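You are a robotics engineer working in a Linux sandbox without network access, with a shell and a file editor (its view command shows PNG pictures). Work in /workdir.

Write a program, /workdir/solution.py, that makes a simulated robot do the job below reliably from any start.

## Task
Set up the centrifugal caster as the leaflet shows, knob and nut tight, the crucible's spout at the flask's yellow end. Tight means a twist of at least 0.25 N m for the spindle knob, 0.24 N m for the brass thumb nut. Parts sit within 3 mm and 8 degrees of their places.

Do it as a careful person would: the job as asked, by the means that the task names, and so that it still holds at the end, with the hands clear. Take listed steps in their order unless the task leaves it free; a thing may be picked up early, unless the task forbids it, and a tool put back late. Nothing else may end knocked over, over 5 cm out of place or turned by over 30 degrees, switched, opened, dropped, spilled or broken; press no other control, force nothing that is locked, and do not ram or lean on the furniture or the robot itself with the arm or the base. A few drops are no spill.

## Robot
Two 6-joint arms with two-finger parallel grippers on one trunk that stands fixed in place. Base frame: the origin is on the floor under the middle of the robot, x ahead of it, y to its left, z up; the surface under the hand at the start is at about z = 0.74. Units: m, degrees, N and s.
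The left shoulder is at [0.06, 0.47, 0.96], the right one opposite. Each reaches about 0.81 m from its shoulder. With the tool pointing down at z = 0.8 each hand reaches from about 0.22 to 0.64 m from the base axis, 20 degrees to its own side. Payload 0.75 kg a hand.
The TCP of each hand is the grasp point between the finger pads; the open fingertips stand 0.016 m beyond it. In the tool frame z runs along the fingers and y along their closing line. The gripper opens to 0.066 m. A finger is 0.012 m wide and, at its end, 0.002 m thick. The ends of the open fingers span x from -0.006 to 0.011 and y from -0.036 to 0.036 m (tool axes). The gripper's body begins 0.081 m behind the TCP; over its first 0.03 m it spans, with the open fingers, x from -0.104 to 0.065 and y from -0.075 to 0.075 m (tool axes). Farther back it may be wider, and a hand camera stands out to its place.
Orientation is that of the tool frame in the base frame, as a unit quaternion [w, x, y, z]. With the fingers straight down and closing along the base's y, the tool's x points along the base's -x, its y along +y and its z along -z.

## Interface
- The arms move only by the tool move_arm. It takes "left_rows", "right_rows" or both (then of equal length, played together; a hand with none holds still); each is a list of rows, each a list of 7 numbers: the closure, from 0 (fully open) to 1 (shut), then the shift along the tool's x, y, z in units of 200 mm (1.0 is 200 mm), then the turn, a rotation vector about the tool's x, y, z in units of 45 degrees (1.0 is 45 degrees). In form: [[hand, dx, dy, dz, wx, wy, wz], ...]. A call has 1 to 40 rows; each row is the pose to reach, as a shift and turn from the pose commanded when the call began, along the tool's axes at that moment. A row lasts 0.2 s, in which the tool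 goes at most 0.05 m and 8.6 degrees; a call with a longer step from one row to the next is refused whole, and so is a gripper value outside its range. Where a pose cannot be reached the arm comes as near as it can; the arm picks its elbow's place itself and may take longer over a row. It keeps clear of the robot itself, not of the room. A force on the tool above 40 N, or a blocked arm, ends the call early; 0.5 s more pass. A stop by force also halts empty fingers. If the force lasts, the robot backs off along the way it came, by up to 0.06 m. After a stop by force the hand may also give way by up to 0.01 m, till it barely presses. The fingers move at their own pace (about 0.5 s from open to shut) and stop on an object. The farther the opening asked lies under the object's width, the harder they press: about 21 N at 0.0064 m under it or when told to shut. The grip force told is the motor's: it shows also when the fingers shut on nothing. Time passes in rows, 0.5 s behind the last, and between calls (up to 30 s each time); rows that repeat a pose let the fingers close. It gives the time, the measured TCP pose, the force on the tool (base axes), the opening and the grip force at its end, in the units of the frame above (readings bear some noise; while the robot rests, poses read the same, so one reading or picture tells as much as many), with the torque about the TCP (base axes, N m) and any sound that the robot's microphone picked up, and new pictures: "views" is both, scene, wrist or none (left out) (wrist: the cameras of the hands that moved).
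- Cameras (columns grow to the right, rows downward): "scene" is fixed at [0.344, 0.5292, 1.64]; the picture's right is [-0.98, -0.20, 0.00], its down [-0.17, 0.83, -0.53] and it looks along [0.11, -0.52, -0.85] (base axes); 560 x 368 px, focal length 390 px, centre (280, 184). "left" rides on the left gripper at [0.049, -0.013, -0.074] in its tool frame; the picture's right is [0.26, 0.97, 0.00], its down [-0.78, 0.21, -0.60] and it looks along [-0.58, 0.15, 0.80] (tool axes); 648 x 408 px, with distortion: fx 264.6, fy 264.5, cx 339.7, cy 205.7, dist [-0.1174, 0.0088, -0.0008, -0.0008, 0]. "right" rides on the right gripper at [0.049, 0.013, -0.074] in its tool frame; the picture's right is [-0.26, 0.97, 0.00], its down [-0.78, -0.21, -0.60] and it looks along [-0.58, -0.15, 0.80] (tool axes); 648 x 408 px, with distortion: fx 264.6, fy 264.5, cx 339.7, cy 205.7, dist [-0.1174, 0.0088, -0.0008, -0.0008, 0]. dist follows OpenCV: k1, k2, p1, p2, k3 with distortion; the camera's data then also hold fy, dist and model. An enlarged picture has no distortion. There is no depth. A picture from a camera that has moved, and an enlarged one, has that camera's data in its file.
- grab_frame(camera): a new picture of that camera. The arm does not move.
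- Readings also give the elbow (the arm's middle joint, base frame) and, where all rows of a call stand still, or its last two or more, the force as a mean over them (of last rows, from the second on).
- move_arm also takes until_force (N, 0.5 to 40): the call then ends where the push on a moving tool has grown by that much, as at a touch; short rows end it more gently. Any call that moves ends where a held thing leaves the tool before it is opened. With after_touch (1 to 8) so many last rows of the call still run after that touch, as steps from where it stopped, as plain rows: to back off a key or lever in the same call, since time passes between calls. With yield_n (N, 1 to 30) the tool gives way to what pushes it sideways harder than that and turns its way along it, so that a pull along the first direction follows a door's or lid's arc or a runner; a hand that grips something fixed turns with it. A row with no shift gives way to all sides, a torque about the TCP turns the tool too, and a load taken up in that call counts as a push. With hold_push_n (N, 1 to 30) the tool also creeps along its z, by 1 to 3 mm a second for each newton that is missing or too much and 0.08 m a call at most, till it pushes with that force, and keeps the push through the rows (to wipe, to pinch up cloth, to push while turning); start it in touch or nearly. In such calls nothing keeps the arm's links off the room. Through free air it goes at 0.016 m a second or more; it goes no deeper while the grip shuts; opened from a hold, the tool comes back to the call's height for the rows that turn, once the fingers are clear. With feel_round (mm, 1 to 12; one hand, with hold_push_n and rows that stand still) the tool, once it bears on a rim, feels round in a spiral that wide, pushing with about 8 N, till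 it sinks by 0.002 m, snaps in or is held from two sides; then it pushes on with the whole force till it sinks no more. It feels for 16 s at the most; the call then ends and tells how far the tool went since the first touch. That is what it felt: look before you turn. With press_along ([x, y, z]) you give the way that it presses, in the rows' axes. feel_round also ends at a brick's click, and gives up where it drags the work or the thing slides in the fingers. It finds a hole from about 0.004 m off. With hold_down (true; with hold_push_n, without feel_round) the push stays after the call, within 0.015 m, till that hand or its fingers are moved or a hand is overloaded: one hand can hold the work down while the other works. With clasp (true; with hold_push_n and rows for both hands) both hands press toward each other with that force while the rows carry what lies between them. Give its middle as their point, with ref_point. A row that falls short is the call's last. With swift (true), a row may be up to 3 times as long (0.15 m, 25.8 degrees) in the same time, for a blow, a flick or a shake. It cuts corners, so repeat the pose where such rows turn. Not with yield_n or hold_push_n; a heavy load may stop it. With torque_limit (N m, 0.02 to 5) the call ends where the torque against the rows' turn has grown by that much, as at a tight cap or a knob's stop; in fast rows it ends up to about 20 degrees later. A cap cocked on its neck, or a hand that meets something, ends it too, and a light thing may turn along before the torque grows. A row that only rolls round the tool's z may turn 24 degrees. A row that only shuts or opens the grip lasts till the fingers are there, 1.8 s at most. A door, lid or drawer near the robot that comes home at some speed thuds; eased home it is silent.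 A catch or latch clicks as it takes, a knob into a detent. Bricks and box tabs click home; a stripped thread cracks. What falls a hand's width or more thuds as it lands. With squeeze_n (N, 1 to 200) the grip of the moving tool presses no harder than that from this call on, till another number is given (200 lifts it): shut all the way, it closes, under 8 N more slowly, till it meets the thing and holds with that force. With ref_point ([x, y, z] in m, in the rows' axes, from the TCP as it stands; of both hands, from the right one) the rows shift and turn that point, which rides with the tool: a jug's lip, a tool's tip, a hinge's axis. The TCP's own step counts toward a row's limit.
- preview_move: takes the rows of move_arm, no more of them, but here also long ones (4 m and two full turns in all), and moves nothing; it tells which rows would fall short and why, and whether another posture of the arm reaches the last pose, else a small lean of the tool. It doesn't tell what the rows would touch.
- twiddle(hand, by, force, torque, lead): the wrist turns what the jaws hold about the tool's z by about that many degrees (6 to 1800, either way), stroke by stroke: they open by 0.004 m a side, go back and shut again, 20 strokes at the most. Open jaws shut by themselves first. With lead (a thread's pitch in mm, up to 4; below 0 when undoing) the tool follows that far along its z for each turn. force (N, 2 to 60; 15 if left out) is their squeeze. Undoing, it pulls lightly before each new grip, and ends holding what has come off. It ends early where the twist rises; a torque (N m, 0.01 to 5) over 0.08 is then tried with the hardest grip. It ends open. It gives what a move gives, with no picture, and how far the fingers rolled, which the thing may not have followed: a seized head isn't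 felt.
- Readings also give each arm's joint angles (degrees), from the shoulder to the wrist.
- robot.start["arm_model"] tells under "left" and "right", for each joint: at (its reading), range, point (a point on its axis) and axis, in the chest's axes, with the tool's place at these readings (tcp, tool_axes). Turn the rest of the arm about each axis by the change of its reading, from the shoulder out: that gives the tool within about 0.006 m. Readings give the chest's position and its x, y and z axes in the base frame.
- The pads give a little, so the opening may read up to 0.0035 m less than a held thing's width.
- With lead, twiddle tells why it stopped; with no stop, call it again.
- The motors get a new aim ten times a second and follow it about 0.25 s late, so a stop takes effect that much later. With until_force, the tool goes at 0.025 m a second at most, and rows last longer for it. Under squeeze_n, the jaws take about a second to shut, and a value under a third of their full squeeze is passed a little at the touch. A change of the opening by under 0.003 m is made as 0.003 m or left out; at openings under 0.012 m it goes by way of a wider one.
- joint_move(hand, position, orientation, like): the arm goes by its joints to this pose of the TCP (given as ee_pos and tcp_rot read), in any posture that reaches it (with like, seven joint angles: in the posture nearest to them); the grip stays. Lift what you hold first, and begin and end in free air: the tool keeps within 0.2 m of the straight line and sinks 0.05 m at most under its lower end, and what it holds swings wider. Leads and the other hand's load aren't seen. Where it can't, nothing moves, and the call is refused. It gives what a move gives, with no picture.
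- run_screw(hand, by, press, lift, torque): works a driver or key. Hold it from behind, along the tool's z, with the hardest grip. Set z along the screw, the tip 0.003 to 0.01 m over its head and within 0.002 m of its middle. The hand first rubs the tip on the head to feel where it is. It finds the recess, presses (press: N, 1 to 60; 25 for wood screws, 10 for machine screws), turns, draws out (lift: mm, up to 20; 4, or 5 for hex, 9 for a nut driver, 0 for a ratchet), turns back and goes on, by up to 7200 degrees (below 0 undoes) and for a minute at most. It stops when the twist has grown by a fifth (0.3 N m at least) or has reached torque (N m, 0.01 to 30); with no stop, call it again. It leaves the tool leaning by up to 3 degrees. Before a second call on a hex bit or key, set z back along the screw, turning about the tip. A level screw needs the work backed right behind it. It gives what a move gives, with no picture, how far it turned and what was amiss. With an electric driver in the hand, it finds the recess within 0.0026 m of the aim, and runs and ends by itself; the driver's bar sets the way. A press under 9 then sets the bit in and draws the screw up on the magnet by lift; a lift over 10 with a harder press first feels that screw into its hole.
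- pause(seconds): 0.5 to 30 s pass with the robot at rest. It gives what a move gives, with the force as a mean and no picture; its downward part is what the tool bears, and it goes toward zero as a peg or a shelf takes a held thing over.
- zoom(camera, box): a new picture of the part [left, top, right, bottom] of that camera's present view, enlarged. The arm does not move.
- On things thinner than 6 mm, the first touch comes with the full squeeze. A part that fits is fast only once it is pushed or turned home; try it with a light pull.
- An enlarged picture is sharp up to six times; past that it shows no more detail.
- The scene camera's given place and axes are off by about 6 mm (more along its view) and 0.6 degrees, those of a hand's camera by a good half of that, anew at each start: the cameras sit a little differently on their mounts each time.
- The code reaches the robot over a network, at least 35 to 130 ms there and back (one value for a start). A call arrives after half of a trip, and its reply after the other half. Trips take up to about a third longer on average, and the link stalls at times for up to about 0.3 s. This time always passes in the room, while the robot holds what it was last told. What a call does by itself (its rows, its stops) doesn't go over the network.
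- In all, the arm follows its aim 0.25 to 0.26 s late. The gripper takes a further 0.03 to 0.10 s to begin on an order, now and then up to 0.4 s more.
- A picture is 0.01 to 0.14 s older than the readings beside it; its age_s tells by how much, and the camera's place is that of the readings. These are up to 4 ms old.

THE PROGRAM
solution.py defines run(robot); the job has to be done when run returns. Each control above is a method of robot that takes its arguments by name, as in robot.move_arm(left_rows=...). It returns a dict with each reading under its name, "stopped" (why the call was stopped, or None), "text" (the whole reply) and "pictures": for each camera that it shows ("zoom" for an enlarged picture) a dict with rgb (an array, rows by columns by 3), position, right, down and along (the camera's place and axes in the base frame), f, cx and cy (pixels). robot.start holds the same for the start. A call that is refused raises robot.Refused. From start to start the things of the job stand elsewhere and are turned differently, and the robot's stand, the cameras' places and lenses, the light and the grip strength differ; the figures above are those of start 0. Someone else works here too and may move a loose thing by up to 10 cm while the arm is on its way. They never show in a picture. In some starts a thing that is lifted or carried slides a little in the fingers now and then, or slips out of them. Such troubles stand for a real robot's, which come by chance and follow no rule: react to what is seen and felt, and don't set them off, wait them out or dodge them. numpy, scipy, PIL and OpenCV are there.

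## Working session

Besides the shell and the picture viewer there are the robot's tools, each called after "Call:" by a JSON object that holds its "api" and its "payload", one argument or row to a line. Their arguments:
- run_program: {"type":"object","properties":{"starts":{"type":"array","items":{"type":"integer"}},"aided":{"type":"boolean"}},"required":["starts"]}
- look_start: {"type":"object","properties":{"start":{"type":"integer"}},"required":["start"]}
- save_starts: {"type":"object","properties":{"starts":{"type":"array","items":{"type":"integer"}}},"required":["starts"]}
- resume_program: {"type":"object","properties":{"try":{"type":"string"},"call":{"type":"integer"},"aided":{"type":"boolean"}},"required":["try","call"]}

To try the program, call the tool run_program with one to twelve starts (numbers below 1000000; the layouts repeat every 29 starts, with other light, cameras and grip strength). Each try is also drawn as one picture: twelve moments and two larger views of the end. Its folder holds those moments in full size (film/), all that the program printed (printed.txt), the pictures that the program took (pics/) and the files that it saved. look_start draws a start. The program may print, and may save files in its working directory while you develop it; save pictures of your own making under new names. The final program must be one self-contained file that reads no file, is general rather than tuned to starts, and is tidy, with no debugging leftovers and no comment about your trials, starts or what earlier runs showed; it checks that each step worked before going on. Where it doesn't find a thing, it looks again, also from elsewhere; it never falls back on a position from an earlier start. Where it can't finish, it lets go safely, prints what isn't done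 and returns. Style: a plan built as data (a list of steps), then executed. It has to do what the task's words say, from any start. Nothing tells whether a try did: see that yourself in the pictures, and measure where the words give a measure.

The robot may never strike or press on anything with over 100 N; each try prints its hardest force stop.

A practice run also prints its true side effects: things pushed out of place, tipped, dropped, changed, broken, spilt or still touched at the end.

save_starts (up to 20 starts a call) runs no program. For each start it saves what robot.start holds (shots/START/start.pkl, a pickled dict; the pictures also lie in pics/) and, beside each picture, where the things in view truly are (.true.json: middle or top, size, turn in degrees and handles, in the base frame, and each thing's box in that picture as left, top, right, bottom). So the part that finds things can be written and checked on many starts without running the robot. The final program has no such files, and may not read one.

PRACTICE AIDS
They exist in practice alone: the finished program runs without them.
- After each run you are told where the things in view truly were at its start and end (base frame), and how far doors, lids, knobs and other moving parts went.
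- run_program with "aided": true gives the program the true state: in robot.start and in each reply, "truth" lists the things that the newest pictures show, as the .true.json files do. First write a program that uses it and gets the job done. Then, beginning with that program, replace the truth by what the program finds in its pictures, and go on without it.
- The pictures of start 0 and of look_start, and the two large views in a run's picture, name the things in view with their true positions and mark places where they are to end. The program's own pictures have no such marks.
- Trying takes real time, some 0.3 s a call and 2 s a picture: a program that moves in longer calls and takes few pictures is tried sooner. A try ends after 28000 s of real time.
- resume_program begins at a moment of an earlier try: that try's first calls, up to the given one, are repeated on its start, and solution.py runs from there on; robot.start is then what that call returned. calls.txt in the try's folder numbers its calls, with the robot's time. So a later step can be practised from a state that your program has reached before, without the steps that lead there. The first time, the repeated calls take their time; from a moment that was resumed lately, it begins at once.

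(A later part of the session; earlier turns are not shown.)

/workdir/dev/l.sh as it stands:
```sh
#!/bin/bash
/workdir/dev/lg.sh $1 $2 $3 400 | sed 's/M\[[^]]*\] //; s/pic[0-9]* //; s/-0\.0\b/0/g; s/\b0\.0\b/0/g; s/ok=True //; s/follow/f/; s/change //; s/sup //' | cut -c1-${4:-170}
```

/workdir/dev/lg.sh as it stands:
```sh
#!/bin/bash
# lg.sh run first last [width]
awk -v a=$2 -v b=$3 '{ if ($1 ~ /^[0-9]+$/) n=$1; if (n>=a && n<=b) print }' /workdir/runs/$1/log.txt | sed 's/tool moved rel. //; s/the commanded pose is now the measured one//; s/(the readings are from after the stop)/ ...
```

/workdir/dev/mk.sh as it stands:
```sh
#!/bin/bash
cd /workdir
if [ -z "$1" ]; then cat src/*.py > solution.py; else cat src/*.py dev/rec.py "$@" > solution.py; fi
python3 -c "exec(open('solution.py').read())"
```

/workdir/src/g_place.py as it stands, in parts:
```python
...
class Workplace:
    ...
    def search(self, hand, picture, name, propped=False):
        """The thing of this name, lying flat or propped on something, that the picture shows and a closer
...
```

Call:
{"api": "resume_program", "payload": {
  "try": "047_start119",
  "call": 152,
  "aided": true
}}

```text
start 119: the program ran to its end; ended at 278 s after 18 calls; force stops 0; side effects: none; picture: runs/049_start119/film.png
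truly, at the start (base frame, m): caster arm middle [0.34, -0.01, 0.773], turned -89.0 degrees; spindle collar middle [0.346, 0.231, 0.745], turned 115.0 degrees; large counterweight middle [0.654, 0.14, 0.746], turned -96.0 degrees; large counterweight middle [0.474, 0.161, 0.746], turned 143.0 degrees; small counterweight middle [0.576, 0.281, 0.746], turned 9.0 degrees; crucible carriage middle [0.573, -0.195, 0.748], turned 32.0 degrees; crucible middle [0.365, -0.325, 0.758], turned 0.0 degrees; flask cradle middle [0.512, -0.379, 0.752], turned 63.0 degrees; plaster flask middle [0.471, -0.182, 0.771], turned -100.0 degrees; spindle knob middle [0.395, 0.298, 0.75], turned -69.0 degrees; brass thumb nut middle [0.322, 0.324, 0.747], turned 12.0 degrees; flask rest middle [0.471, -0.181, 0.746], turned -100.0 degrees; pink wax ring middle [0.4, -0.465, 0.765], turned 0.0 degrees
truly, at the end (base frame, m): caster arm middle [0.555, -0.011, 0.835], turned -90.0 degrees; spindle collar middle [0.555, 0.004, 0.819], turned -134.0 degrees; large counterweight middle [0.427, 0.035, 0.746], turned -153.0 degrees; large counterweight middle [0.474, 0.161, 0.746], turned 143.0 degrees; small counterweight middle [0.576, 0.281, 0.746], turned 9.0 degrees; crucible carriage middle [0.569, -0.264, 0.748], turned 0.0 degrees; crucible middle [0.365, -0.325, 0.758], turned 0.0 degrees; flask cradle middle [0.512, -0.379, 0.752], turned 63.0 degrees; plaster flask middle [0.471, -0.182, 0.771], turned -100.0 degrees; spindle knob middle [0.395, 0.298, 0.75], turned -69.0 degrees; brass thumb nut middle [0.322, 0.324, 0.747], turned 12.0 degrees; pink wax ring middle [0.4, -0.465, 0.765], turned 0.0 degrees; green wax ring middle [0.4, -0.515, 0.764], turned 0.0 degrees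; pink wax ring middle [0.45, -0.465, 0.765], turned 0.0 degrees; blue wax ring middle [0.45, -0.515, 0.764], turned 0.0 degrees; pink wax ring middle [0.5, -0.465, 0.765], turned 0.0 degrees
steps 6/17 calls 170 pics 3 t=278 real 25 cpu 2
```

```bash
cd /workdir; dev/l.sh 049_start119 152 190 170
```

```text
  153 l f 3 to (548.5 -5.1 877.2) miss (0.5 -0.9 -2.4)(-0.1 0 -0.1) F(4.3 -4.1 -1.2) gap 42.0/0
  154 l grip 26 F(0.3 -0.3 -1.7) gap 26.0/0.1
  155 l f 15 to (549.9 115.0 899.2) miss (0.4 -0.5 2.1)(-0.1 -0.1 0) F(1.3 -1.3 -0.1) gap 26.0/0.1
  156 l arm 0.92/381 (0 1.2 -0.1)(0 -0.3 0.7)
  157 l f 8 to (545.6 114.9 839.8) miss (0.2 -0.6 2.5)(-0.1 -0.2 -0.1) F(-6.4 3.3 -0.7) gap 26.0/0
  158 l arm 0.88/488 (-0.5 0.7 -0.4)(-0.1 0.2 0)
  159 l f 1 to (549.9 115.0 839.2) miss (0 -0.7 2.3)(-0.1 -0.1 0.1) F(-5.0 2.6 -0.2) gap 26.0/0.1
  160 l f 1 to (549.9 115.0 839.2) miss (-0.8 0.4 -1.8)(0.1 -0.1 0) F(-1.4 0.4 -1.4) gap 26.0/0
  161 l f 1 to (549.9 115.0 840.2) miss (-0.1 -0.5 0.6)(-0.1 0 0.1) F(-6.3 3.2 -1.0) gap 26.0/0
  162 l grip 0 F(3.5 -1.9 -0.6) gap 7.1/27.1
  163 l grip 26 F(-0.8 0.4 -0.7) gap 26.2/0
  164 l arm 0.90/446 (0 0.1 -0.6)(-0.2 0.1 0.1)
  165 l f 4 to (550.0 114.5 870.3) miss (0 0.3 -1.2)(0 -0.1 0.1) F(1.4 -0.4 -0.5) gap 26.2/0
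== DONE square arm: call 165 t=266.1
== RECOVER: call 165 t=266.1
  166 l grip 38 F(-4.4 3.5 -1.9) gap 38.1/0.1
  167 l f 7 to (549.5 115.0 929.4) miss (0.2 0.1 -1.0)(0.1 0 0) F(-3.2 1.1 -2.5) gap 38.1/0.1
  168 r grip 66 F(-0.7 -0.1 -1.5) gap 66.0/0
  169 l f 23 to (280.0 420.0 1060.0) miss (-0.8 -0.2 0.5)(-0.1 0 0) F(0.9 -0.9 0.8) gap 38.1/0.2
  170 r f 5 to (280.0 -420.0 1060.0) miss (-1.0 -0.6 -0.3)(0 0.1 0) F(-3.2 -0.9 -2.5) gap 66.0/0
```

```bash
cd /workdir; rm -rf bak/src_13; cp -r src bak/src_13; cat > dev/tq.py <<'E'
import re,glob,sys,numpy as np
for f in sorted(sum((glob.glob(f'/workdir/runs/{r}_*/log.txt') for r in sys.argv[1:]),[])):
    strokes=[]; out=f.split('/')[-2]
    for l in open(f):
        if l.startswith('== DONE fit'): strokes=[]
        if re.search(r' grip 0 ',l): strokes.append([])
        m=re.search(r'swing (-\d+) M (\S+)',l)
        if m: strokes[-1].append((int(m[1]),float(m[2])))
        if l.startswith('== DONE tighten'):
            free=[s[0][1] for s in strokes if len(s)==1]
            out+=f"\n   {l.split()[3]} strokes {len(strokes)} arc {strokes[0][0][0]} turns {-sum(a for s in strokes for a,_ in s)/360:.1f} drag {np.median(free):.2f} last {[[m for _,m in s][-5:] for s in strokes[-2:]]}"
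    print(out)
E
python3 dev/tq.py 047; dev/mk.sh dev/full.py
```

```text
047_start113
   knob: strokes 22 arc -105 turns 6.1 drag 0.14 last [[0.45, 0.57, 0.56, 0.66, 0.54], [0.8, 0.92]]
   nut: strokes 19 arc -120 turns 6.1 drag 0.07 last [[0.01, 0.04, 0.06, 0.07, 0.15], [0.36, 0.4, 0.47, 0.57, 0.55]]
047_start115
   knob: strokes 19 arc -120 turns 6.1 drag 0.10 last [[0.06, 0.11, 0.08, 0.1, 0.1], [0.1, 0.35, 0.42, 0.59, 0.65]]
   nut: strokes 21 arc -120 turns 7.0 drag 0.08 last [[0.28, 0.2, 0.19, 0.06, 0.37], [0.26, 0.24, 0.19, 0.16, 0.23]]
047_start117
   knob: strokes 19 arc -120 turns 6.1 drag 0.08 last [[0.02, 0.07, 0.05, 0.04, 0.11], [0.26, 0.31, 0.43, 0.52, 0.67]]
   nut: strokes 23 arc -120 turns 7.7 drag 0.10 last [[0.26, 0.19, 0.02, 0.3, 0.42], [0.27, 0.21, 0.2, 0.1, 0.3]]
047_start118
   knob: strokes 20 arc -113 turns 6.2 drag 0.16 last [[0.06, 0.12, 0.14, 0.17, 0.13], [0.44, 0.33, 0.4, 0.6, 0.61]]
   nut: strokes 21 arc -120 turns 7.0 drag 0.08 last [[0.2, 0.1, 0.38, 0.49, 0.41], [0.22, 0.17, 0.18, 0.44, 0.5]]
047_start119
   knob: strokes 30 arc -75 turns 6.1 drag 0.14 last [[0.14, 0.13, 0.08, 0.08, 0.11], [0.27, 0.35, 0.44, 0.61, 0.66]]
   nut: strokes 21 arc -120 turns 7.0 drag 0.08 last [[0.28, 0.13, 0.12, 0.3, 0.46], [0.37, 0.19, 0.19, 0.13, 0.4]]
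047_start120
   knob: strokes 19 arc -120 turns 6.2 drag 0.11 last [[0.04, 0.05, 0.05, 0.1, 0.12], [0.39, 0.41, 0.49, 0.63, 0.69]]
   nut: strokes 19 arc -120 turns 6.1 drag 0.07 last [[0.05, 0.05, 0.04, 0.05, 0.08], [0.27, 0.38, 0.46, 0.53, 0.51]]
047_start121
   knob: strokes 19 arc -120 turns 6.1 drag 0.10 last [[0.06, 0.04, 0.07, 0.07, 0.13], [0.32, 0.34, 0.39, 0.55, 0.67]]
   nut: strokes 21 arc -120 turns 7.0 drag 0.06 last [[0.38, 0.34, 0.33, 0.15, 0.13], [0.54, 0.46, 0.39, 0.26, 0.18]]
047_start122
   knob: strokes 19 arc -120 turns 6.1 drag 0.06 last [[0.05, 0.07, 0.07, 0.07, 0.04], [0.35, 0.39, 0.47, 0.64, 0.75]]
   nut: strokes 21 arc -120 turns 7.0 drag 0.08 last [[0.3, 0.28, 0.13, 0.08, 0.14], [0.36, 0.3, 0.21, 0.13, 0.05]]
```

Call:
{"api": "run_program", "payload": {
  "starts": [123,124,125,127,128,129,130,131,132,133,134,135],
  "aided": true
}}

```text
start 123: the program ran to its end; ended at 1333 s after 790 calls; force stops 0; side effects: none; picture: runs/050_start123/film.png
truly, at the start (base frame, m): caster arm middle [0.305, 0.093, 0.773], turned -89.0 degrees; spindle collar middle [0.363, 0.173, 0.745], turned -86.0 degrees; large counterweight middle [0.561, 0.409, 0.746], turned 46.0 degrees; large counterweight middle [0.589, 0.289, 0.746], turned 45.0 degrees; small counterweight middle [0.394, 0.264, 0.746], turned -91.0 degrees; crucible carriage middle [0.332, -0.126, 0.748], turned 156.0 degrees; crucible middle [0.315, -0.283, 0.758], turned 144.0 degrees; flask cradle middle [0.392, -0.035, 0.752], turned -87.0 degrees; plaster flask middle [0.613, -0.131, 0.771], turned -62.0 degrees; spindle knob middle [0.472, 0.38, 0.75], turned 97.0 degrees; brass thumb nut middle [0.314, 0.369, 0.747], turned -114.0 degrees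; flask rest middle [0.613, -0.13, 0.746], turned -62.0 degrees; pink wax ring middle [0.35, -0.365, 0.765], turned 0.0 degrees; pink wax ring middle [0.4, -0.365, 0.765], turned 0.0 degrees
truly, at the end (base frame, m): caster arm middle [0.505, 0.089, 0.835], turned -90.0 degrees; spindle collar middle [0.506, 0.104, 0.819], turned -59.0 degrees; large counterweight middle [0.506, 0.225, 0.832], turned 17.0 degrees; large counterweight middle [0.507, 0.225, 0.82], turned 34.0 degrees; small counterweight middle [0.506, 0.226, 0.844], turned -68.0 degrees; crucible carriage middle [0.505, 0.037, 0.822], turned 90.0 degrees; crucible middle [0.504, 0.031, 0.84], turned -90.0 degrees; flask cradle middle [0.505, -0.037, 0.826], turned -90.0 degrees; plaster flask middle [0.505, -0.036, 0.848], turned 180.0 degrees; spindle knob middle [0.505, 0.105, 0.834], turned 22.0 degrees; brass thumb nut middle [0.506, 0.225, 0.857], turned -158.0 degrees; green wax ring middle [0.35, -0.415, 0.764], turned 0.0 degrees; pink wax ring middle [0.35, -0.465, 0.765], turned 0.0 degrees; pink wax ring middle [0.35, -0.365, 0.765], turned 0.0 degrees; blue wax ring middle [0.4, -0.415, 0.764], turned 0.0 degrees; green wax ring middle [0.4, -0.465, 0.764], turned 0.0 degrees
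[604] fit cradle: the cradle has slid in the fingers
[693] fit crucible: the left arm stopped: stopped in row 5 (left hand): the held thing left the tool; the comm
steps 17/17 calls 790 pics 226 t=1333 real 1742 cpu 65

start 124: the program ran to its end; ended at 1147 s after 690 calls; force stops 0; side effects: none; picture: runs/050_start124/film.png
truly, at the start (base frame, m): caster arm middle [0.337, 0.009, 0.773], turned -86.0 degrees; spindle collar middle [0.486, 0.295, 0.745], turned 77.0 degrees; large counterweight middle [0.493, 0.191, 0.746], turned -59.0 degrees; large counterweight middle [0.643, 0.179, 0.746], turned 0.0 degrees; small counterweight middle [0.502, -0.086, 0.746], turned 168.0 degrees; crucible carriage middle [0.31, -0.267, 0.748], turned -41.0 degrees; crucible middle [0.413, -0.336, 0.758], turned 20.0 degrees; flask cradle middle [0.49, -0.21, 0.752], turned -2.0 degrees; plaster flask middle [0.594, -0.258, 0.771], turned -96.0 degrees; spindle knob middle [0.412, 0.229, 0.75], turned -96.0 degrees; brass thumb nut middle [0.311, 0.248, 0.747], turned 70.0 degrees; pink wax ring middle [0.35, -0.415, 0.765], turned 0.0 degrees; pink wax ring middle [0.4, -0.415, 0.765], turned 0.0 degrees; pink wax ring middle [0.45, -0.415, 0.765], turned 0.0 degrees
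truly, at the end (base frame, m): caster arm middle [0.505, 0.039, 0.835], turned -90.0 degrees; spindle collar middle [0.504, 0.055, 0.819], turned 105.0 degrees; large counterweight middle [0.506, 0.175, 0.832], turned -56.0 degrees; large counterweight middle [0.506, 0.174, 0.82], turned -44.0 degrees; small counterweight middle [0.506, 0.175, 0.844], turned -147.0 degrees; crucible carriage middle [0.505, -0.013, 0.822], turned 90.0 degrees; crucible middle [0.505, -0.021, 0.84], turned -88.0 degrees; flask cradle middle [0.506, -0.087, 0.826], turned -90.0 degrees; plaster flask middle [0.506, -0.087, 0.848], turned 180.0 degrees; spindle knob middle [0.505, 0.055, 0.834], turned -177.0 degrees; brass thumb nut middle [0.505, 0.175, 0.857], turned 30.0 degrees; pink wax ring middle [0.35, -0.415, 0.765], turned 0.0 degrees; green wax ring middle [0.35, -0.465, 0.764], turned 0.0 degrees; pink wax ring middle [0.4, -0.415, 0.765], turned 0.0 degrees; pink wax ring middle [0.35, -0.515, 0.765], turned 0.0 degrees; blue wax ring middle [0.4, -0.465, 0.764], turned 0.0 degrees
[565] fit cradle: the right arm stopped: stopped in row 5 (right hand): the held thing left the tool; the co
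steps 17/17 calls 690 pics 223 t=1147 real 1464 cpu 76

start 125: the program ran to its end; ended at 289 s after 168 calls; force stops 6, the hardest at 40 N; side effects: none; picture: runs/050_start125/film.png
truly, at the start (base frame, m): caster arm middle [0.385, -0.09, 0.773], turned -91.0 degrees; spindle collar middle [0.442, 0.2, 0.745], turned 88.0 degrees; large counterweight middle [0.334, 0.13, 0.746], turned -3.0 degrees; large counterweight middle [0.517, 0.161, 0.746], turned 109.0 degrees; small counterweight middle [0.657, 0.131, 0.746], turned -144.0 degrees; crucible carriage middle [0.673, -0.116, 0.748], turned 134.0 degrees; crucible middle [0.485, -0.287, 0.758], turned 111.0 degrees; flask cradle middle [0.375, -0.339, 0.752], turned -66.0 degrees; plaster flask middle [0.613, -0.287, 0.771], turned -56.0 degrees; spindle knob middle [0.488, 0.286, 0.75], turned -10.0 degrees; brass thumb nut middle [0.402, 0.252, 0.747], turned -104.0 degrees; pink wax ring middle [0.4, -0.465, 0.765], turned 0.0 degrees
truly, at the end (base frame, m): caster arm middle [0.369, -0.047, 0.773], turned -105.0 degrees; spindle collar middle [0.442, 0.2, 0.745], turned 88.0 degrees; large counterweight middle [0.334, 0.13, 0.746], turned -3.0 degrees; large counterweight middle [0.552, 0.217, 0.746], turned 98.0 degrees; small counterweight middle [0.593, 0.29, 0.746], turned 160.0 degrees; crucible carriage middle [0.484, -0.123, 0.748], turned 92.0 degrees; crucible middle [0.485, -0.287, 0.758], turned 111.0 degrees; flask cradle middle [0.375, -0.339, 0.752], turned -66.0 degrees; plaster flask middle [0.613, -0.287, 0.771], turned -56.0 degrees; spindle knob middle [0.488, 0.286, 0.75], turned -10.0 degrees; brass thumb nut middle [0.402, 0.252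, 0.747], turned -104.0 degrees; pink wax ring middle [0.4, -0.465, 0.765], turned 0.0 degrees; green wax ring middle [0.4, -0.515, 0.764], turned 0.0 degrees; pink wax ring middle [0.45, -0.465, 0.765], turned 0.0 degrees; blue wax ring middle [0.45, -0.515, 0.764], turned 0.0 degrees; pink wax ring middle [0.4, -0.565, 0.765], turned 0.0 degrees
[145] fit arm: the arm has come down beside its seat
steps 3/17 calls 168 pics 71 t=289 real 405 cpu 32

start 127: the program ran to its end; ended at 2665 s after 1840 calls; force stops 0; side effects: none; picture: runs/050_start127/film.png
truly, at the start (base frame, m): caster arm middle [0.527, 0.126, 0.773], turned 179.0 degrees; spindle collar middle [0.347, 0.023, 0.745], turned 158.0 degrees; large counterweight middle [0.592, 0.217, 0.746], turned -108.0 degrees; large counterweight middle [0.578, 0.302, 0.746], turned -26.0 degrees; small counterweight middle [0.359, 0.235, 0.746], turned -93.0 degrees; crucible carriage middle [0.42, -0.065, 0.748], turned -12.0 degrees; crucible middle [0.359, -0.34, 0.758], turned 147.0 degrees; flask cradle middle [0.383, -0.197, 0.752], turned 162.0 degrees; plaster flask middle [0.47, -0.243, 0.771], turned -78.0 degrees; spindle knob middle [0.438, 0.32, 0.75], turned 84.0 degrees; brass thumb nut middle [0.46, 0.253, 0.747], turned 143.0 degrees; flask rest middle [0.47, -0.242, 0.746], turned -78.0 degrees; pink wax ring middle [0.4, -0.465, 0.765], turned 0.0 degrees; pink wax ring middle [0.45, -0.465, 0.765], turned 0.0 degrees
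truly, at the end (base frame, m): caster arm middle [0.555, -0.011, 0.835], turned -90.0 degrees; spindle collar middle [0.555, 0.005, 0.819], turned -164.0 degrees; large counterweight middle [0.556, 0.125, 0.82], turned -94.0 degrees; large counterweight middle [0.556, 0.125, 0.832], turned -43.0 degrees; small counterweight middle [0.556, 0.125, 0.844], turned -165.0 degrees; crucible carriage middle [0.42, -0.065, 0.748], turned -12.0 degrees; crucible middle [0.511, -0.333, 0.758], turned 180.0 degrees; flask cradle middle [0.579, -0.258, 0.752], turned 180.0 degrees; plaster flask middle [0.47, -0.243, 0.771], turned -78.0 degrees; spindle knob middle [0.555, 0.005, 0.834], turned -88.0 degrees; brass thumb nut middle [0.456, 0.275, 0.756], turned -169.0 degrees; pink wax ring middle [0.4, -0.465, 0.765], turned 0.0 degrees; green wax ring middle [0.4, -0.515, 0.764], turned 0.0 degrees; pink wax ring middle [0.45, -0.465, 0.765], turned 0.0 degrees; pink wax ring middle [0.4, -0.565, 0.765], turned 0.0 degrees; blue wax ring middle [0.45, -0.515, 0.764], turned 0.0 degrees
[521] fit nut: the left arm stopped: stopped in row 5 (left hand): the held thing left the tool; the comm
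[624] fit nut: no nut is to be seen
[775] fit nut: no nut is to be seen
[927] fit nut: no nut is to be seen
[1078] fit nut: no nut is to be seen
[1229] fit nut: no nut is to be seen
[1379] fit nut: no nut is to be seen
[1532] fit nut: no nut is to be seen
[1684] fit nut: no nut is to be seen
[1838] fit nut: no nut is to be seen
steps 11/17 calls 1840 pics 995 t=2665 real 3041 cpu 329

start 128: the program ran to its end; ended at 1178 s after 674 calls; force stops 0; side effects: none; picture: runs/050_start128/film.png
truly, at the start (base frame, m): caster arm middle [0.28, 0.078, 0.773], turned -92.0 degrees; spindle collar middle [0.383, 0.184, 0.745], turned -31.0 degrees; large counterweight middle [0.369, 0.303, 0.746], turned -43.0 degrees; large counterweight middle [0.567, 0.249, 0.746], turned 110.0 degrees; small counterweight middle [0.6, 0.16, 0.746], turned 140.0 degrees; crucible carriage middle [0.559, -0.095, 0.748], turned -94.0 degrees; crucible middle [0.342, -0.152, 0.758], turned -128.0 degrees; flask cradle middle [0.479, -0.308, 0.752], turned -176.0 degrees; plaster flask middle [0.442, -0.158, 0.771], turned -94.0 degrees; spindle knob middle [0.496, 0.333, 0.75], turned -168.0 degrees; brass thumb nut middle [0.286, 0.292, 0.747], turned -150.0 degrees; flask rest middle [0.442, -0.157, 0.746], turned -94.0 degrees
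truly, at the end (base frame, m): caster arm middle [0.505, 0.039, 0.835], turned -90.0 degrees; spindle collar middle [0.505, 0.055, 0.819], turned 28.0 degrees; large counterweight middle [0.506, 0.174, 0.832], turned -44.0 degrees; large counterweight middle [0.506, 0.174, 0.82], turned 162.0 degrees; small counterweight middle [0.506, 0.174, 0.844], turned 136.0 degrees; crucible carriage middle [0.504, -0.014, 0.822], turned -91.0 degrees; crucible middle [0.503, -0.022, 0.84], turned -91.0 degrees; flask cradle middle [0.505, -0.087, 0.826], turned 90.0 degrees; plaster flask middle [0.505, -0.087, 0.848], turned -180.0 degrees; spindle knob middle [0.505, 0.055, 0.834], turned -161.0 degrees; brass thumb nut middle [0.505, 0.175, 0.857], turned 131.0 degrees; pink wax ring middle [0.35, -0.415, 0.765], turned 0.0 degrees; green wax ring middle [0.35, -0.465, 0.764], turned 0.0 degrees; pink wax ring middle [0.35, -0.515, 0.765], turned 0.0 degrees; pink wax ring middle [0.4, -0.415, 0.765], turned 0.0 degrees; blue wax ring middle [0.4, -0.465, 0.764], turned 0.0 degrees
steps 17/17 calls 674 pics 209 t=1178 real 1482 cpu 59

start 129: the program ran to its end; ended at 1212 s after 679 calls; force stops 0; side effects: none; picture: runs/050_start129/film.png
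truly, at the start (base frame, m): caster arm middle [0.328, 0.098, 0.773], turned 88.0 degrees; spindle collar middle [0.613, 0.085, 0.745], turned 174.0 degrees; large counterweight middle [0.456, 0.256, 0.746], turned -30.0 degrees; large counterweight middle [0.544, 0.26, 0.746], turned 35.0 degrees; small counterweight middle [0.637, 0.252, 0.746], turned -66.0 degrees; crucible carriage middle [0.511, -0.089, 0.748], turned -103.0 degrees; crucible middle [0.311, -0.162, 0.758], turned 74.0 degrees; flask cradle middle [0.643, -0.137, 0.752], turned 145.0 degrees; plaster flask middle [0.47, -0.245, 0.771], turned -110.0 degrees; spindle knob middle [0.422, 0.359, 0.75], turned -73.0 degrees; brass thumb nut middle [0.35, 0.341, 0.747], turned -49.0 degrees; flask rest middle [0.47, -0.245, 0.746], turned -110.0 degrees; pink wax ring middle [0.35, -0.415, 0.765], turned 0.0 degrees
truly, at the end (base frame, m): caster arm middle [0.506, 0.039, 0.835], turned -90.0 degrees; spindle collar middle [0.505, 0.055, 0.819], turned 57.0 degrees; large counterweight middle [0.506, 0.175, 0.832], turned -44.0 degrees; large counterweight middle [0.506, 0.174, 0.82], turned 67.0 degrees; small counterweight middle [0.506, 0.174, 0.844], turned -75.0 degrees; crucible carriage middle [0.506, -0.014, 0.822], turned -90.0 degrees; crucible middle [0.507, -0.021, 0.84], turned -90.0 degrees; flask cradle middle [0.507, -0.087, 0.826], turned 90.0 degrees; plaster flask middle [0.507, -0.086, 0.848], turned -180.0 degrees; spindle knob middle [0.505, 0.055, 0.834], turned 143.0 degrees; brass thumb nut middle [0.505, 0.175, 0.857], turned -146.0 degrees; green wax ring middle [0.35, -0.465, 0.764], turned 0.0 degrees; pink wax ring middle [0.35, -0.415, 0.765], turned 0.0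 degrees; pink wax ring middle [0.35, -0.515, 0.765], turned 0.0 degrees; pink wax ring middle [0.4, -0.415, 0.765], turned 0.0 degrees; blue wax ring middle [0.4, -0.465, 0.764], turned 0.0 degrees
steps 17/17 calls 679 pics 212 t=1212 real 1520 cpu 64

start 130: the program ran to its end; ended at 1389 s after 865 calls; force stops 0; side effects: none; picture: runs/050_start130/film.png
truly, at the start (base frame, m): caster arm middle [0.319, -0.023, 0.773], turned -82.0 degrees; spindle collar middle [0.402, 0.056, 0.745], turned 51.0 degrees; large counterweight middle [0.621, 0.143, 0.746], turned -156.0 degrees; large counterweight middle [0.512, -0.196, 0.746], turned 143.0 degrees; small counterweight middle [0.408, -0.137, 0.746], turned -44.0 degrees; crucible carriage middle [0.689, -0.296, 0.748], turned 127.0 degrees; crucible middle [0.375, -0.356, 0.758], turned 179.0 degrees; flask cradle middle [0.616, -0.193, 0.752], turned 88.0 degrees; plaster flask middle [0.525, -0.331, 0.771], turned -90.0 degrees; spindle knob middle [0.461, 0.158, 0.75], turned -12.0 degrees; brass thumb nut middle [0.432, 0.253, 0.747], turned -112.0 degrees; flask rest middle [0.525, -0.33, 0.746], turned -90.0 degrees; pink wax ring middle [0.35, -0.515, 0.765], turned 0.0 degrees; pink wax ring middle [0.4, -0.515, 0.765], turned 0.0 degrees; pink wax ring middle [0.45, -0.515, 0.765], turned 0.0 degrees; green wax ring middle [0.5, -0.515, 0.764], turned 0.0 degrees
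truly, at the end (base frame, m): caster arm middle [0.505, -0.061, 0.835], turned -90.0 degrees; spindle collar middle [0.505, -0.045, 0.819], turned 36.0 degrees; large counterweight middle [0.505, 0.075, 0.82], turned 179.0 degrees; large counterweight middle [0.505, 0.075, 0.832], turned -179.0 degrees; small counterweight middle [0.506, 0.075, 0.844], turned -60.0 degrees; crucible carriage middle [0.505, -0.112, 0.822], turned 90.0 degrees; crucible middle [0.505, -0.121, 0.84], turned -90.0 degrees; flask cradle middle [0.506, -0.187, 0.826], turned 89.0 degrees; plaster flask middle [0.506, -0.187, 0.848], turned 179.0 degrees; spindle knob middle [0.505, -0.045, 0.834], turned -4.0 degrees; brass thumb nut middle [0.505, 0.075, 0.857], turned 136.0 degrees; pink wax ring middle [0.35, -0.515, 0.765], turned 0.0 degrees; pink wax ring middle [0.4, -0.515, 0.765], turned 0.0 degrees; green wax ring middle [0.35, -0.565, 0.764], turned 0.0 degrees; blue wax ring middle [0.4, -0.565, 0.764], turned 0.0 degrees; pink wax ring middle [0.45, -0.515, 0.765], turned 0.0 degrees
[77] fit arm: the arm is not where it was
steps 17/17 calls 865 pics 223 t=1389 real 1799 cpu 80

start 131: the program ran to its end; ended at 1362 s after 819 calls; force stops 0; side effects: none; picture: runs/050_start131/film.png
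truly, at the start (base frame, m): caster arm middle [0.3, -0.114, 0.773], turned -98.0 degrees; spindle collar middle [0.359, 0.239, 0.745], turned -127.0 degrees; large counterweight middle [0.469, 0.104, 0.746], turned -41.0 degrees; large counterweight middle [0.603, 0.182, 0.746], turned -165.0 degrees; small counterweight middle [0.583, 0.081, 0.746], turned -139.0 degrees; crucible carriage middle [0.378, -0.364, 0.748], turned 87.0 degrees; crucible middle [0.46, -0.331, 0.758], turned 137.0 degrees; flask cradle middle [0.307, -0.438, 0.752], turned 94.0 degrees; plaster flask middle [0.587, -0.29, 0.771], turned -114.0 degrees; spindle knob middle [0.366, 0.164, 0.75], turned -161.0 degrees; brass thumb nut middle [0.273, 0.287, 0.747], turned -60.0 degrees; flask rest middle [0.588, -0.289, 0.746], turned -114.0 degrees; pink wax ring middle [0.4, -0.515, 0.765], turned 0.0 degrees; pink wax ring middle [0.35, -0.515, 0.765], turned 0.0 degrees; pink wax ring middle [0.45, -0.515, 0.765], turned 0.0 degrees; green wax ring middle [0.5, -0.515, 0.764], turned 0.0 degrees
truly, at the end (base frame, m): caster arm middle [0.505, -0.061, 0.835], turned -90.0 degrees; spindle collar middle [0.506, -0.046, 0.819], turned -30.0 degrees; large counterweight middle [0.505, 0.075, 0.82], turned -31.0 degrees; large counterweight middle [0.505, 0.075, 0.832], turned 180.0 degrees; small counterweight middle [0.504, 0.075, 0.844], turned 163.0 degrees; crucible carriage middle [0.506, -0.113, 0.822], turned 90.0 degrees; crucible middle [0.506, -0.12, 0.84], turned -90.0 degrees; flask cradle middle [0.506, -0.186, 0.826], turned 91.0 degrees; plaster flask middle [0.506, -0.187, 0.848], turned -179.0 degrees; spindle knob middle [0.505, -0.045, 0.834], turned -113.0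 degrees; brass thumb nut middle [0.505, 0.075, 0.857], turned -8.0 degrees; pink wax ring middle [0.35, -0.515, 0.765], turned 0.0 degrees; pink wax ring middle [0.4, -0.515, 0.765], turned 0.0 degrees; green wax ring middle [0.35, -0.565, 0.764], turned 0.0 degrees; blue wax ring middle [0.4, -0.565, 0.764], turned 0.0 degrees; pink wax ring middle [0.45, -0.515, 0.765], turned 0.0 degrees
[697] fit cradle: the cradle does not sit right
steps 17/17 calls 819 pics 231 t=1362 real 1796 cpu 64

start 132: the program ran to its end; ended at 1268 s after 773 calls; force stops 0; side effects: none; picture: runs/050_start132/film.png
truly, at the start (base frame, m): caster arm middle [0.29, -0.199, 0.773], turned 105.0 degrees; spindle collar middle [0.531, 0.119, 0.745], turned -87.0 degrees; large counterweight middle [0.316, 0.074, 0.746], turned -69.0 degrees; large counterweight middle [0.471, 0.045, 0.746], turned -53.0 degrees; small counterweight middle [0.587, -0.056, 0.746], turned 130.0 degrees; crucible carriage middle [0.255, -0.436, 0.748], turned -4.0 degrees; crucible middle [0.381, -0.468, 0.758], turned 6.0 degrees; flask cradle middle [0.475, -0.282, 0.752], turned -7.0 degrees; plaster flask middle [0.518, -0.384, 0.771], turned -93.0 degrees; spindle knob middle [0.328, 0.163, 0.75], turned -147.0 degrees; brass thumb nut middle [0.241, 0.168, 0.747], turned -4.0 degrees; flask rest middle [0.518, -0.383, 0.746], turned -93.0 degrees; pink wax ring middle [0.4, -0.565, 0.765], turned 0.0 degrees; pink wax ring middle [0.35, -0.565, 0.765], turned 0.0 degrees; green wax ring middle [0.45, -0.565, 0.764], turned 0.0 degrees; pink wax ring middle [0.3, -0.565, 0.765], turned 0.0 degrees
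truly, at the end (base frame, m): caster arm middle [0.455, -0.111, 0.835], turned -90.0 degrees; spindle collar middle [0.455, -0.096, 0.819], turned -45.0 degrees; large counterweight middle [0.455, 0.025, 0.832], turned -24.0 degrees; large counterweight middle [0.456, 0.025, 0.82], turned -58.0 degrees; small counterweight middle [0.454, 0.025, 0.844], turned 121.0 degrees; crucible carriage middle [0.456, -0.163, 0.822], turned 90.0 degrees; crucible middle [0.455, -0.17, 0.84], turned -90.0 degrees; flask cradle middle [0.456, -0.236, 0.826], turned 90.0 degrees; plaster flask middle [0.456, -0.236, 0.848], turned -180.0 degrees; spindle knob middle [0.455, -0.095, 0.834], turned -171.0 degrees; brass thumb nut middle [0.455, 0.025, 0.857], turned 34.0 degrees; pink wax ring middle [0.3, -0.565, 0.765], turned 0.0 degrees; pink wax ring middle [0.35, -0.565, 0.765], turned 0.0 degrees; pink wax ring middle [0.4, -0.565, 0.765], turned 0.0 degrees; green wax ring middle [0.3, -0.615, 0.764], turned 0.0 degrees; blue wax ring middle [0.35, -0.615, 0.764], turned 0.0 degrees
steps 17/17 calls 773 pics 214 t=1268 real 1660 cpu 62

start 133: the program ran to its end; ended at 1279 s after 741 calls; force stops 0; side effects: none; picture: runs/050_start133/film.png
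truly, at the start (base frame, m): caster arm middle [0.379, 0.044, 0.773], turned 97.0 degrees; spindle collar middle [0.643, 0.117, 0.745], turned -166.0 degrees; large counterweight middle [0.503, 0.187, 0.746], turned -50.0 degrees; large counterweight middle [0.382, 0.267, 0.746], turned -87.0 degrees; small counterweight middle [0.626, 0.243, 0.746], turned 32.0 degrees; crucible carriage middle [0.357, -0.324, 0.748], turned -177.0 degrees; crucible middle [0.368, -0.228, 0.758], turned 25.0 degrees; flask cradle middle [0.558, -0.096, 0.752], turned 136.0 degrees; plaster flask middle [0.552, -0.248, 0.771], turned -79.0 degrees; spindle knob middle [0.461, 0.272, 0.75], turned -92.0 degrees; brass thumb nut middle [0.369, 0.366, 0.747], turned 148.0 degrees; flask rest middle [0.552, -0.248, 0.746], turned -79.0 degrees; pink wax ring middle [0.4, -0.415, 0.765], turned 0.0 degrees; pink wax ring middle [0.45, -0.415, 0.765], turned 0.0 degrees; pink wax ring middle [0.5, -0.415, 0.765], turned 0.0 degrees; green wax ring middle [0.4, -0.465, 0.764], turned 0.0 degrees
truly, at the end (base frame, m): caster arm middle [0.555, 0.038, 0.835], turned -90.0 degrees; spindle collar middle [0.555, 0.055, 0.819], turned -168.0 degrees; large counterweight middle [0.556, 0.175, 0.82], turned -59.0 degrees; large counterweight middle [0.556, 0.174, 0.832], turned -143.0 degrees; small counterweight middle [0.556, 0.175, 0.844], turned 68.0 degrees; crucible carriage middle [0.555, -0.013, 0.822], turned -90.0 degrees; crucible middle [0.556, -0.02, 0.84], turned -88.0 degrees; flask cradle middle [0.556, -0.088, 0.826], turned 90.0 degrees; plaster flask middle [0.556, -0.087, 0.848], turned -180.0 degrees; spindle knob middle [0.555, 0.055, 0.834], turned 140.0 degrees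; brass thumb nut middle [0.555, 0.174, 0.857], turned 13.0 degrees; green wax ring middle [0.4, -0.465, 0.764], turned 0.0 degrees; pink wax ring middle [0.4, -0.415, 0.765], turned 0.0 degrees; pink wax ring middle [0.4, -0.515, 0.765], turned 0.0 degrees; blue wax ring middle [0.45, -0.465, 0.764], turned 0.0 degrees; pink wax ring middle [0.45, -0.415, 0.765], turned 0.0 degrees
steps 17/17 calls 741 pics 238 t=1278 real 1599 cpu 70

start 134: the program ran to its end; ended at 1408 s after 848 calls; force stops 0; side effects: none; picture: runs/050_start134/film.png
truly, at the start (base frame, m): caster arm middle [0.393, -0.146, 0.773], turned 8.0 degrees; spindle collar middle [0.435, 0.144, 0.745], turned 172.0 degrees; large counterweight middle [0.344, 0.125, 0.746], turned 15.0 degrees; large counterweight middle [0.279, -0.015, 0.746], turned -146.0 degrees; small counterweight middle [0.461, 0.203, 0.746], turned -5.0 degrees; crucible carriage middle [0.476, -0.38, 0.748], turned 155.0 degrees; crucible middle [0.37, -0.281, 0.758], turned -134.0 degrees; flask cradle middle [0.285, -0.319, 0.752], turned 77.0 degrees; plaster flask middle [0.519, -0.273, 0.771], turned -94.0 degrees; spindle knob middle [0.374, 0.282, 0.75], turned 77.0 degrees; brass thumb nut middle [0.26, 0.225, 0.747], turned -46.0 degrees; flask rest middle [0.52, -0.272, 0.746], turned -94.0 degrees; pink wax ring middle [0.35, -0.465, 0.765], turned 0.0 degrees; pink wax ring middle [0.4, -0.465, 0.765], turned 0.0 degrees; pink wax ring middle [0.3, -0.465, 0.765], turned 0.0 degrees; green wax ring middle [0.45, -0.465, 0.764], turned 0.0 degrees
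truly, at the end (base frame, m): caster arm middle [0.455, -0.011, 0.835], turned -90.0 degrees; spindle collar middle [0.455, 0.004, 0.819], turned -168.0 degrees; large counterweight middle [0.455, 0.125, 0.82], turned 25.0 degrees; large counterweight middle [0.456, 0.124, 0.832], turned -119.0 degrees; small counterweight middle [0.456, 0.124, 0.844], turned 0.0 degrees; crucible carriage middle [0.456, -0.064, 0.822], turned -90.0 degrees; crucible middle [0.455, -0.071, 0.84], turned -90.0 degrees; flask cradle middle [0.455, -0.137, 0.826], turned 90.0 degrees; plaster flask middle [0.455, -0.137, 0.848], turned -180.0 degrees; spindle knob middle [0.455, 0.005, 0.834], turned 105.0 degrees; brass thumb nut middle [0.455, 0.125, 0.857], turned -89.0 degrees; pink wax ring middle [0.3, -0.465, 0.765], turned 0.0 degrees; pink wax ring middle [0.35, -0.465, 0.765], turned 0.0 degrees; green wax ring middle [0.3, -0.515, 0.764], turned 0.0 degrees; blue wax ring middle [0.35, -0.515, 0.764], turned 0.0 degrees; pink wax ring middle [0.4, -0.465, 0.765], turned 0.0 degrees
[75] fit arm: the arm is not where it was
steps 17/17 calls 848 pics 218 t=1408 real 1829 cpu 80

start 135: the program ran to its end; ended at 1428 s after 882 calls; force stops 0; side effects: none; picture: runs/050_start135/film.png
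truly, at the start (base frame, m): caster arm middle [0.408, 0.019, 0.773], turned -81.0 degrees; spindle collar middle [0.484, 0.253, 0.745], turned 133.0 degrees; large counterweight middle [0.384, 0.24, 0.746], turned -146.0 degrees; large counterweight middle [0.512, 0.169, 0.746], turned 156.0 degrees; small counterweight middle [0.647, 0.158, 0.746], turned 137.0 degrees; crucible carriage middle [0.508, -0.121, 0.748], turned -113.0 degrees; crucible middle [0.452, -0.308, 0.758], turned 177.0 degrees; flask cradle middle [0.652, -0.296, 0.752], turned 170.0 degrees; plaster flask middle [0.529, -0.223, 0.771], turned -78.0 degrees; spindle knob middle [0.613, 0.281, 0.75], turned -91.0 degrees; brass thumb nut middle [0.46, 0.32, 0.747], turned -85.0 degrees; flask rest middle [0.529, -0.222, 0.746], turned -78.0 degrees; pink wax ring middle [0.45, -0.465, 0.765], turned 0.0 degrees
truly, at the end (base frame, m): caster arm middle [0.605, -0.011, 0.835], turned -90.0 degrees; large counterweight middle [0.606, 0.125, 0.832], turned 124.0 degrees; large counterweight middle [0.606, 0.126, 0.82], turned 106.0 degrees; small counterweight middle [0.606, 0.125, 0.844], turned 133.0 degrees; crucible carriage middle [0.604, -0.062, 0.822], turned -90.0 degrees; crucible middle [0.605, -0.07, 0.84], turned -88.0 degrees; flask cradle middle [0.605, -0.137, 0.826], turned -91.0 degrees; plaster flask middle [0.605, -0.136, 0.848], turned 179.0 degrees; spindle knob middle [0.605, 0.005, 0.834], turned -90.0 degrees; pink wax ring middle [0.45, -0.465, 0.765], turned 0.0 degrees; green wax ring middle [0.45, -0.515, 0.764], turned 0.0 degrees; pink wax ring middle [0.45, -0.565, 0.765], turned 0.0 degrees; pink wax ring middle [0.5, -0.465, 0.765], turned 0.0 degrees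; blue wax ring middle [0.5, -0.515, 0.764], turned 0.0 degrees; green wax ring middle [0.5, -0.565, 0.764], turned 0.0 degrees; pink wax ring middle [0.55, -0.465, 0.765], turned 0.0 degrees
[83] fit arm: the arm is not where it was
steps 17/17 calls 882 pics 246 t=1428 real 1812 cpu 69
```

```bash
cd /workdir; dev/mk.sh
```

```text
(no output)
```

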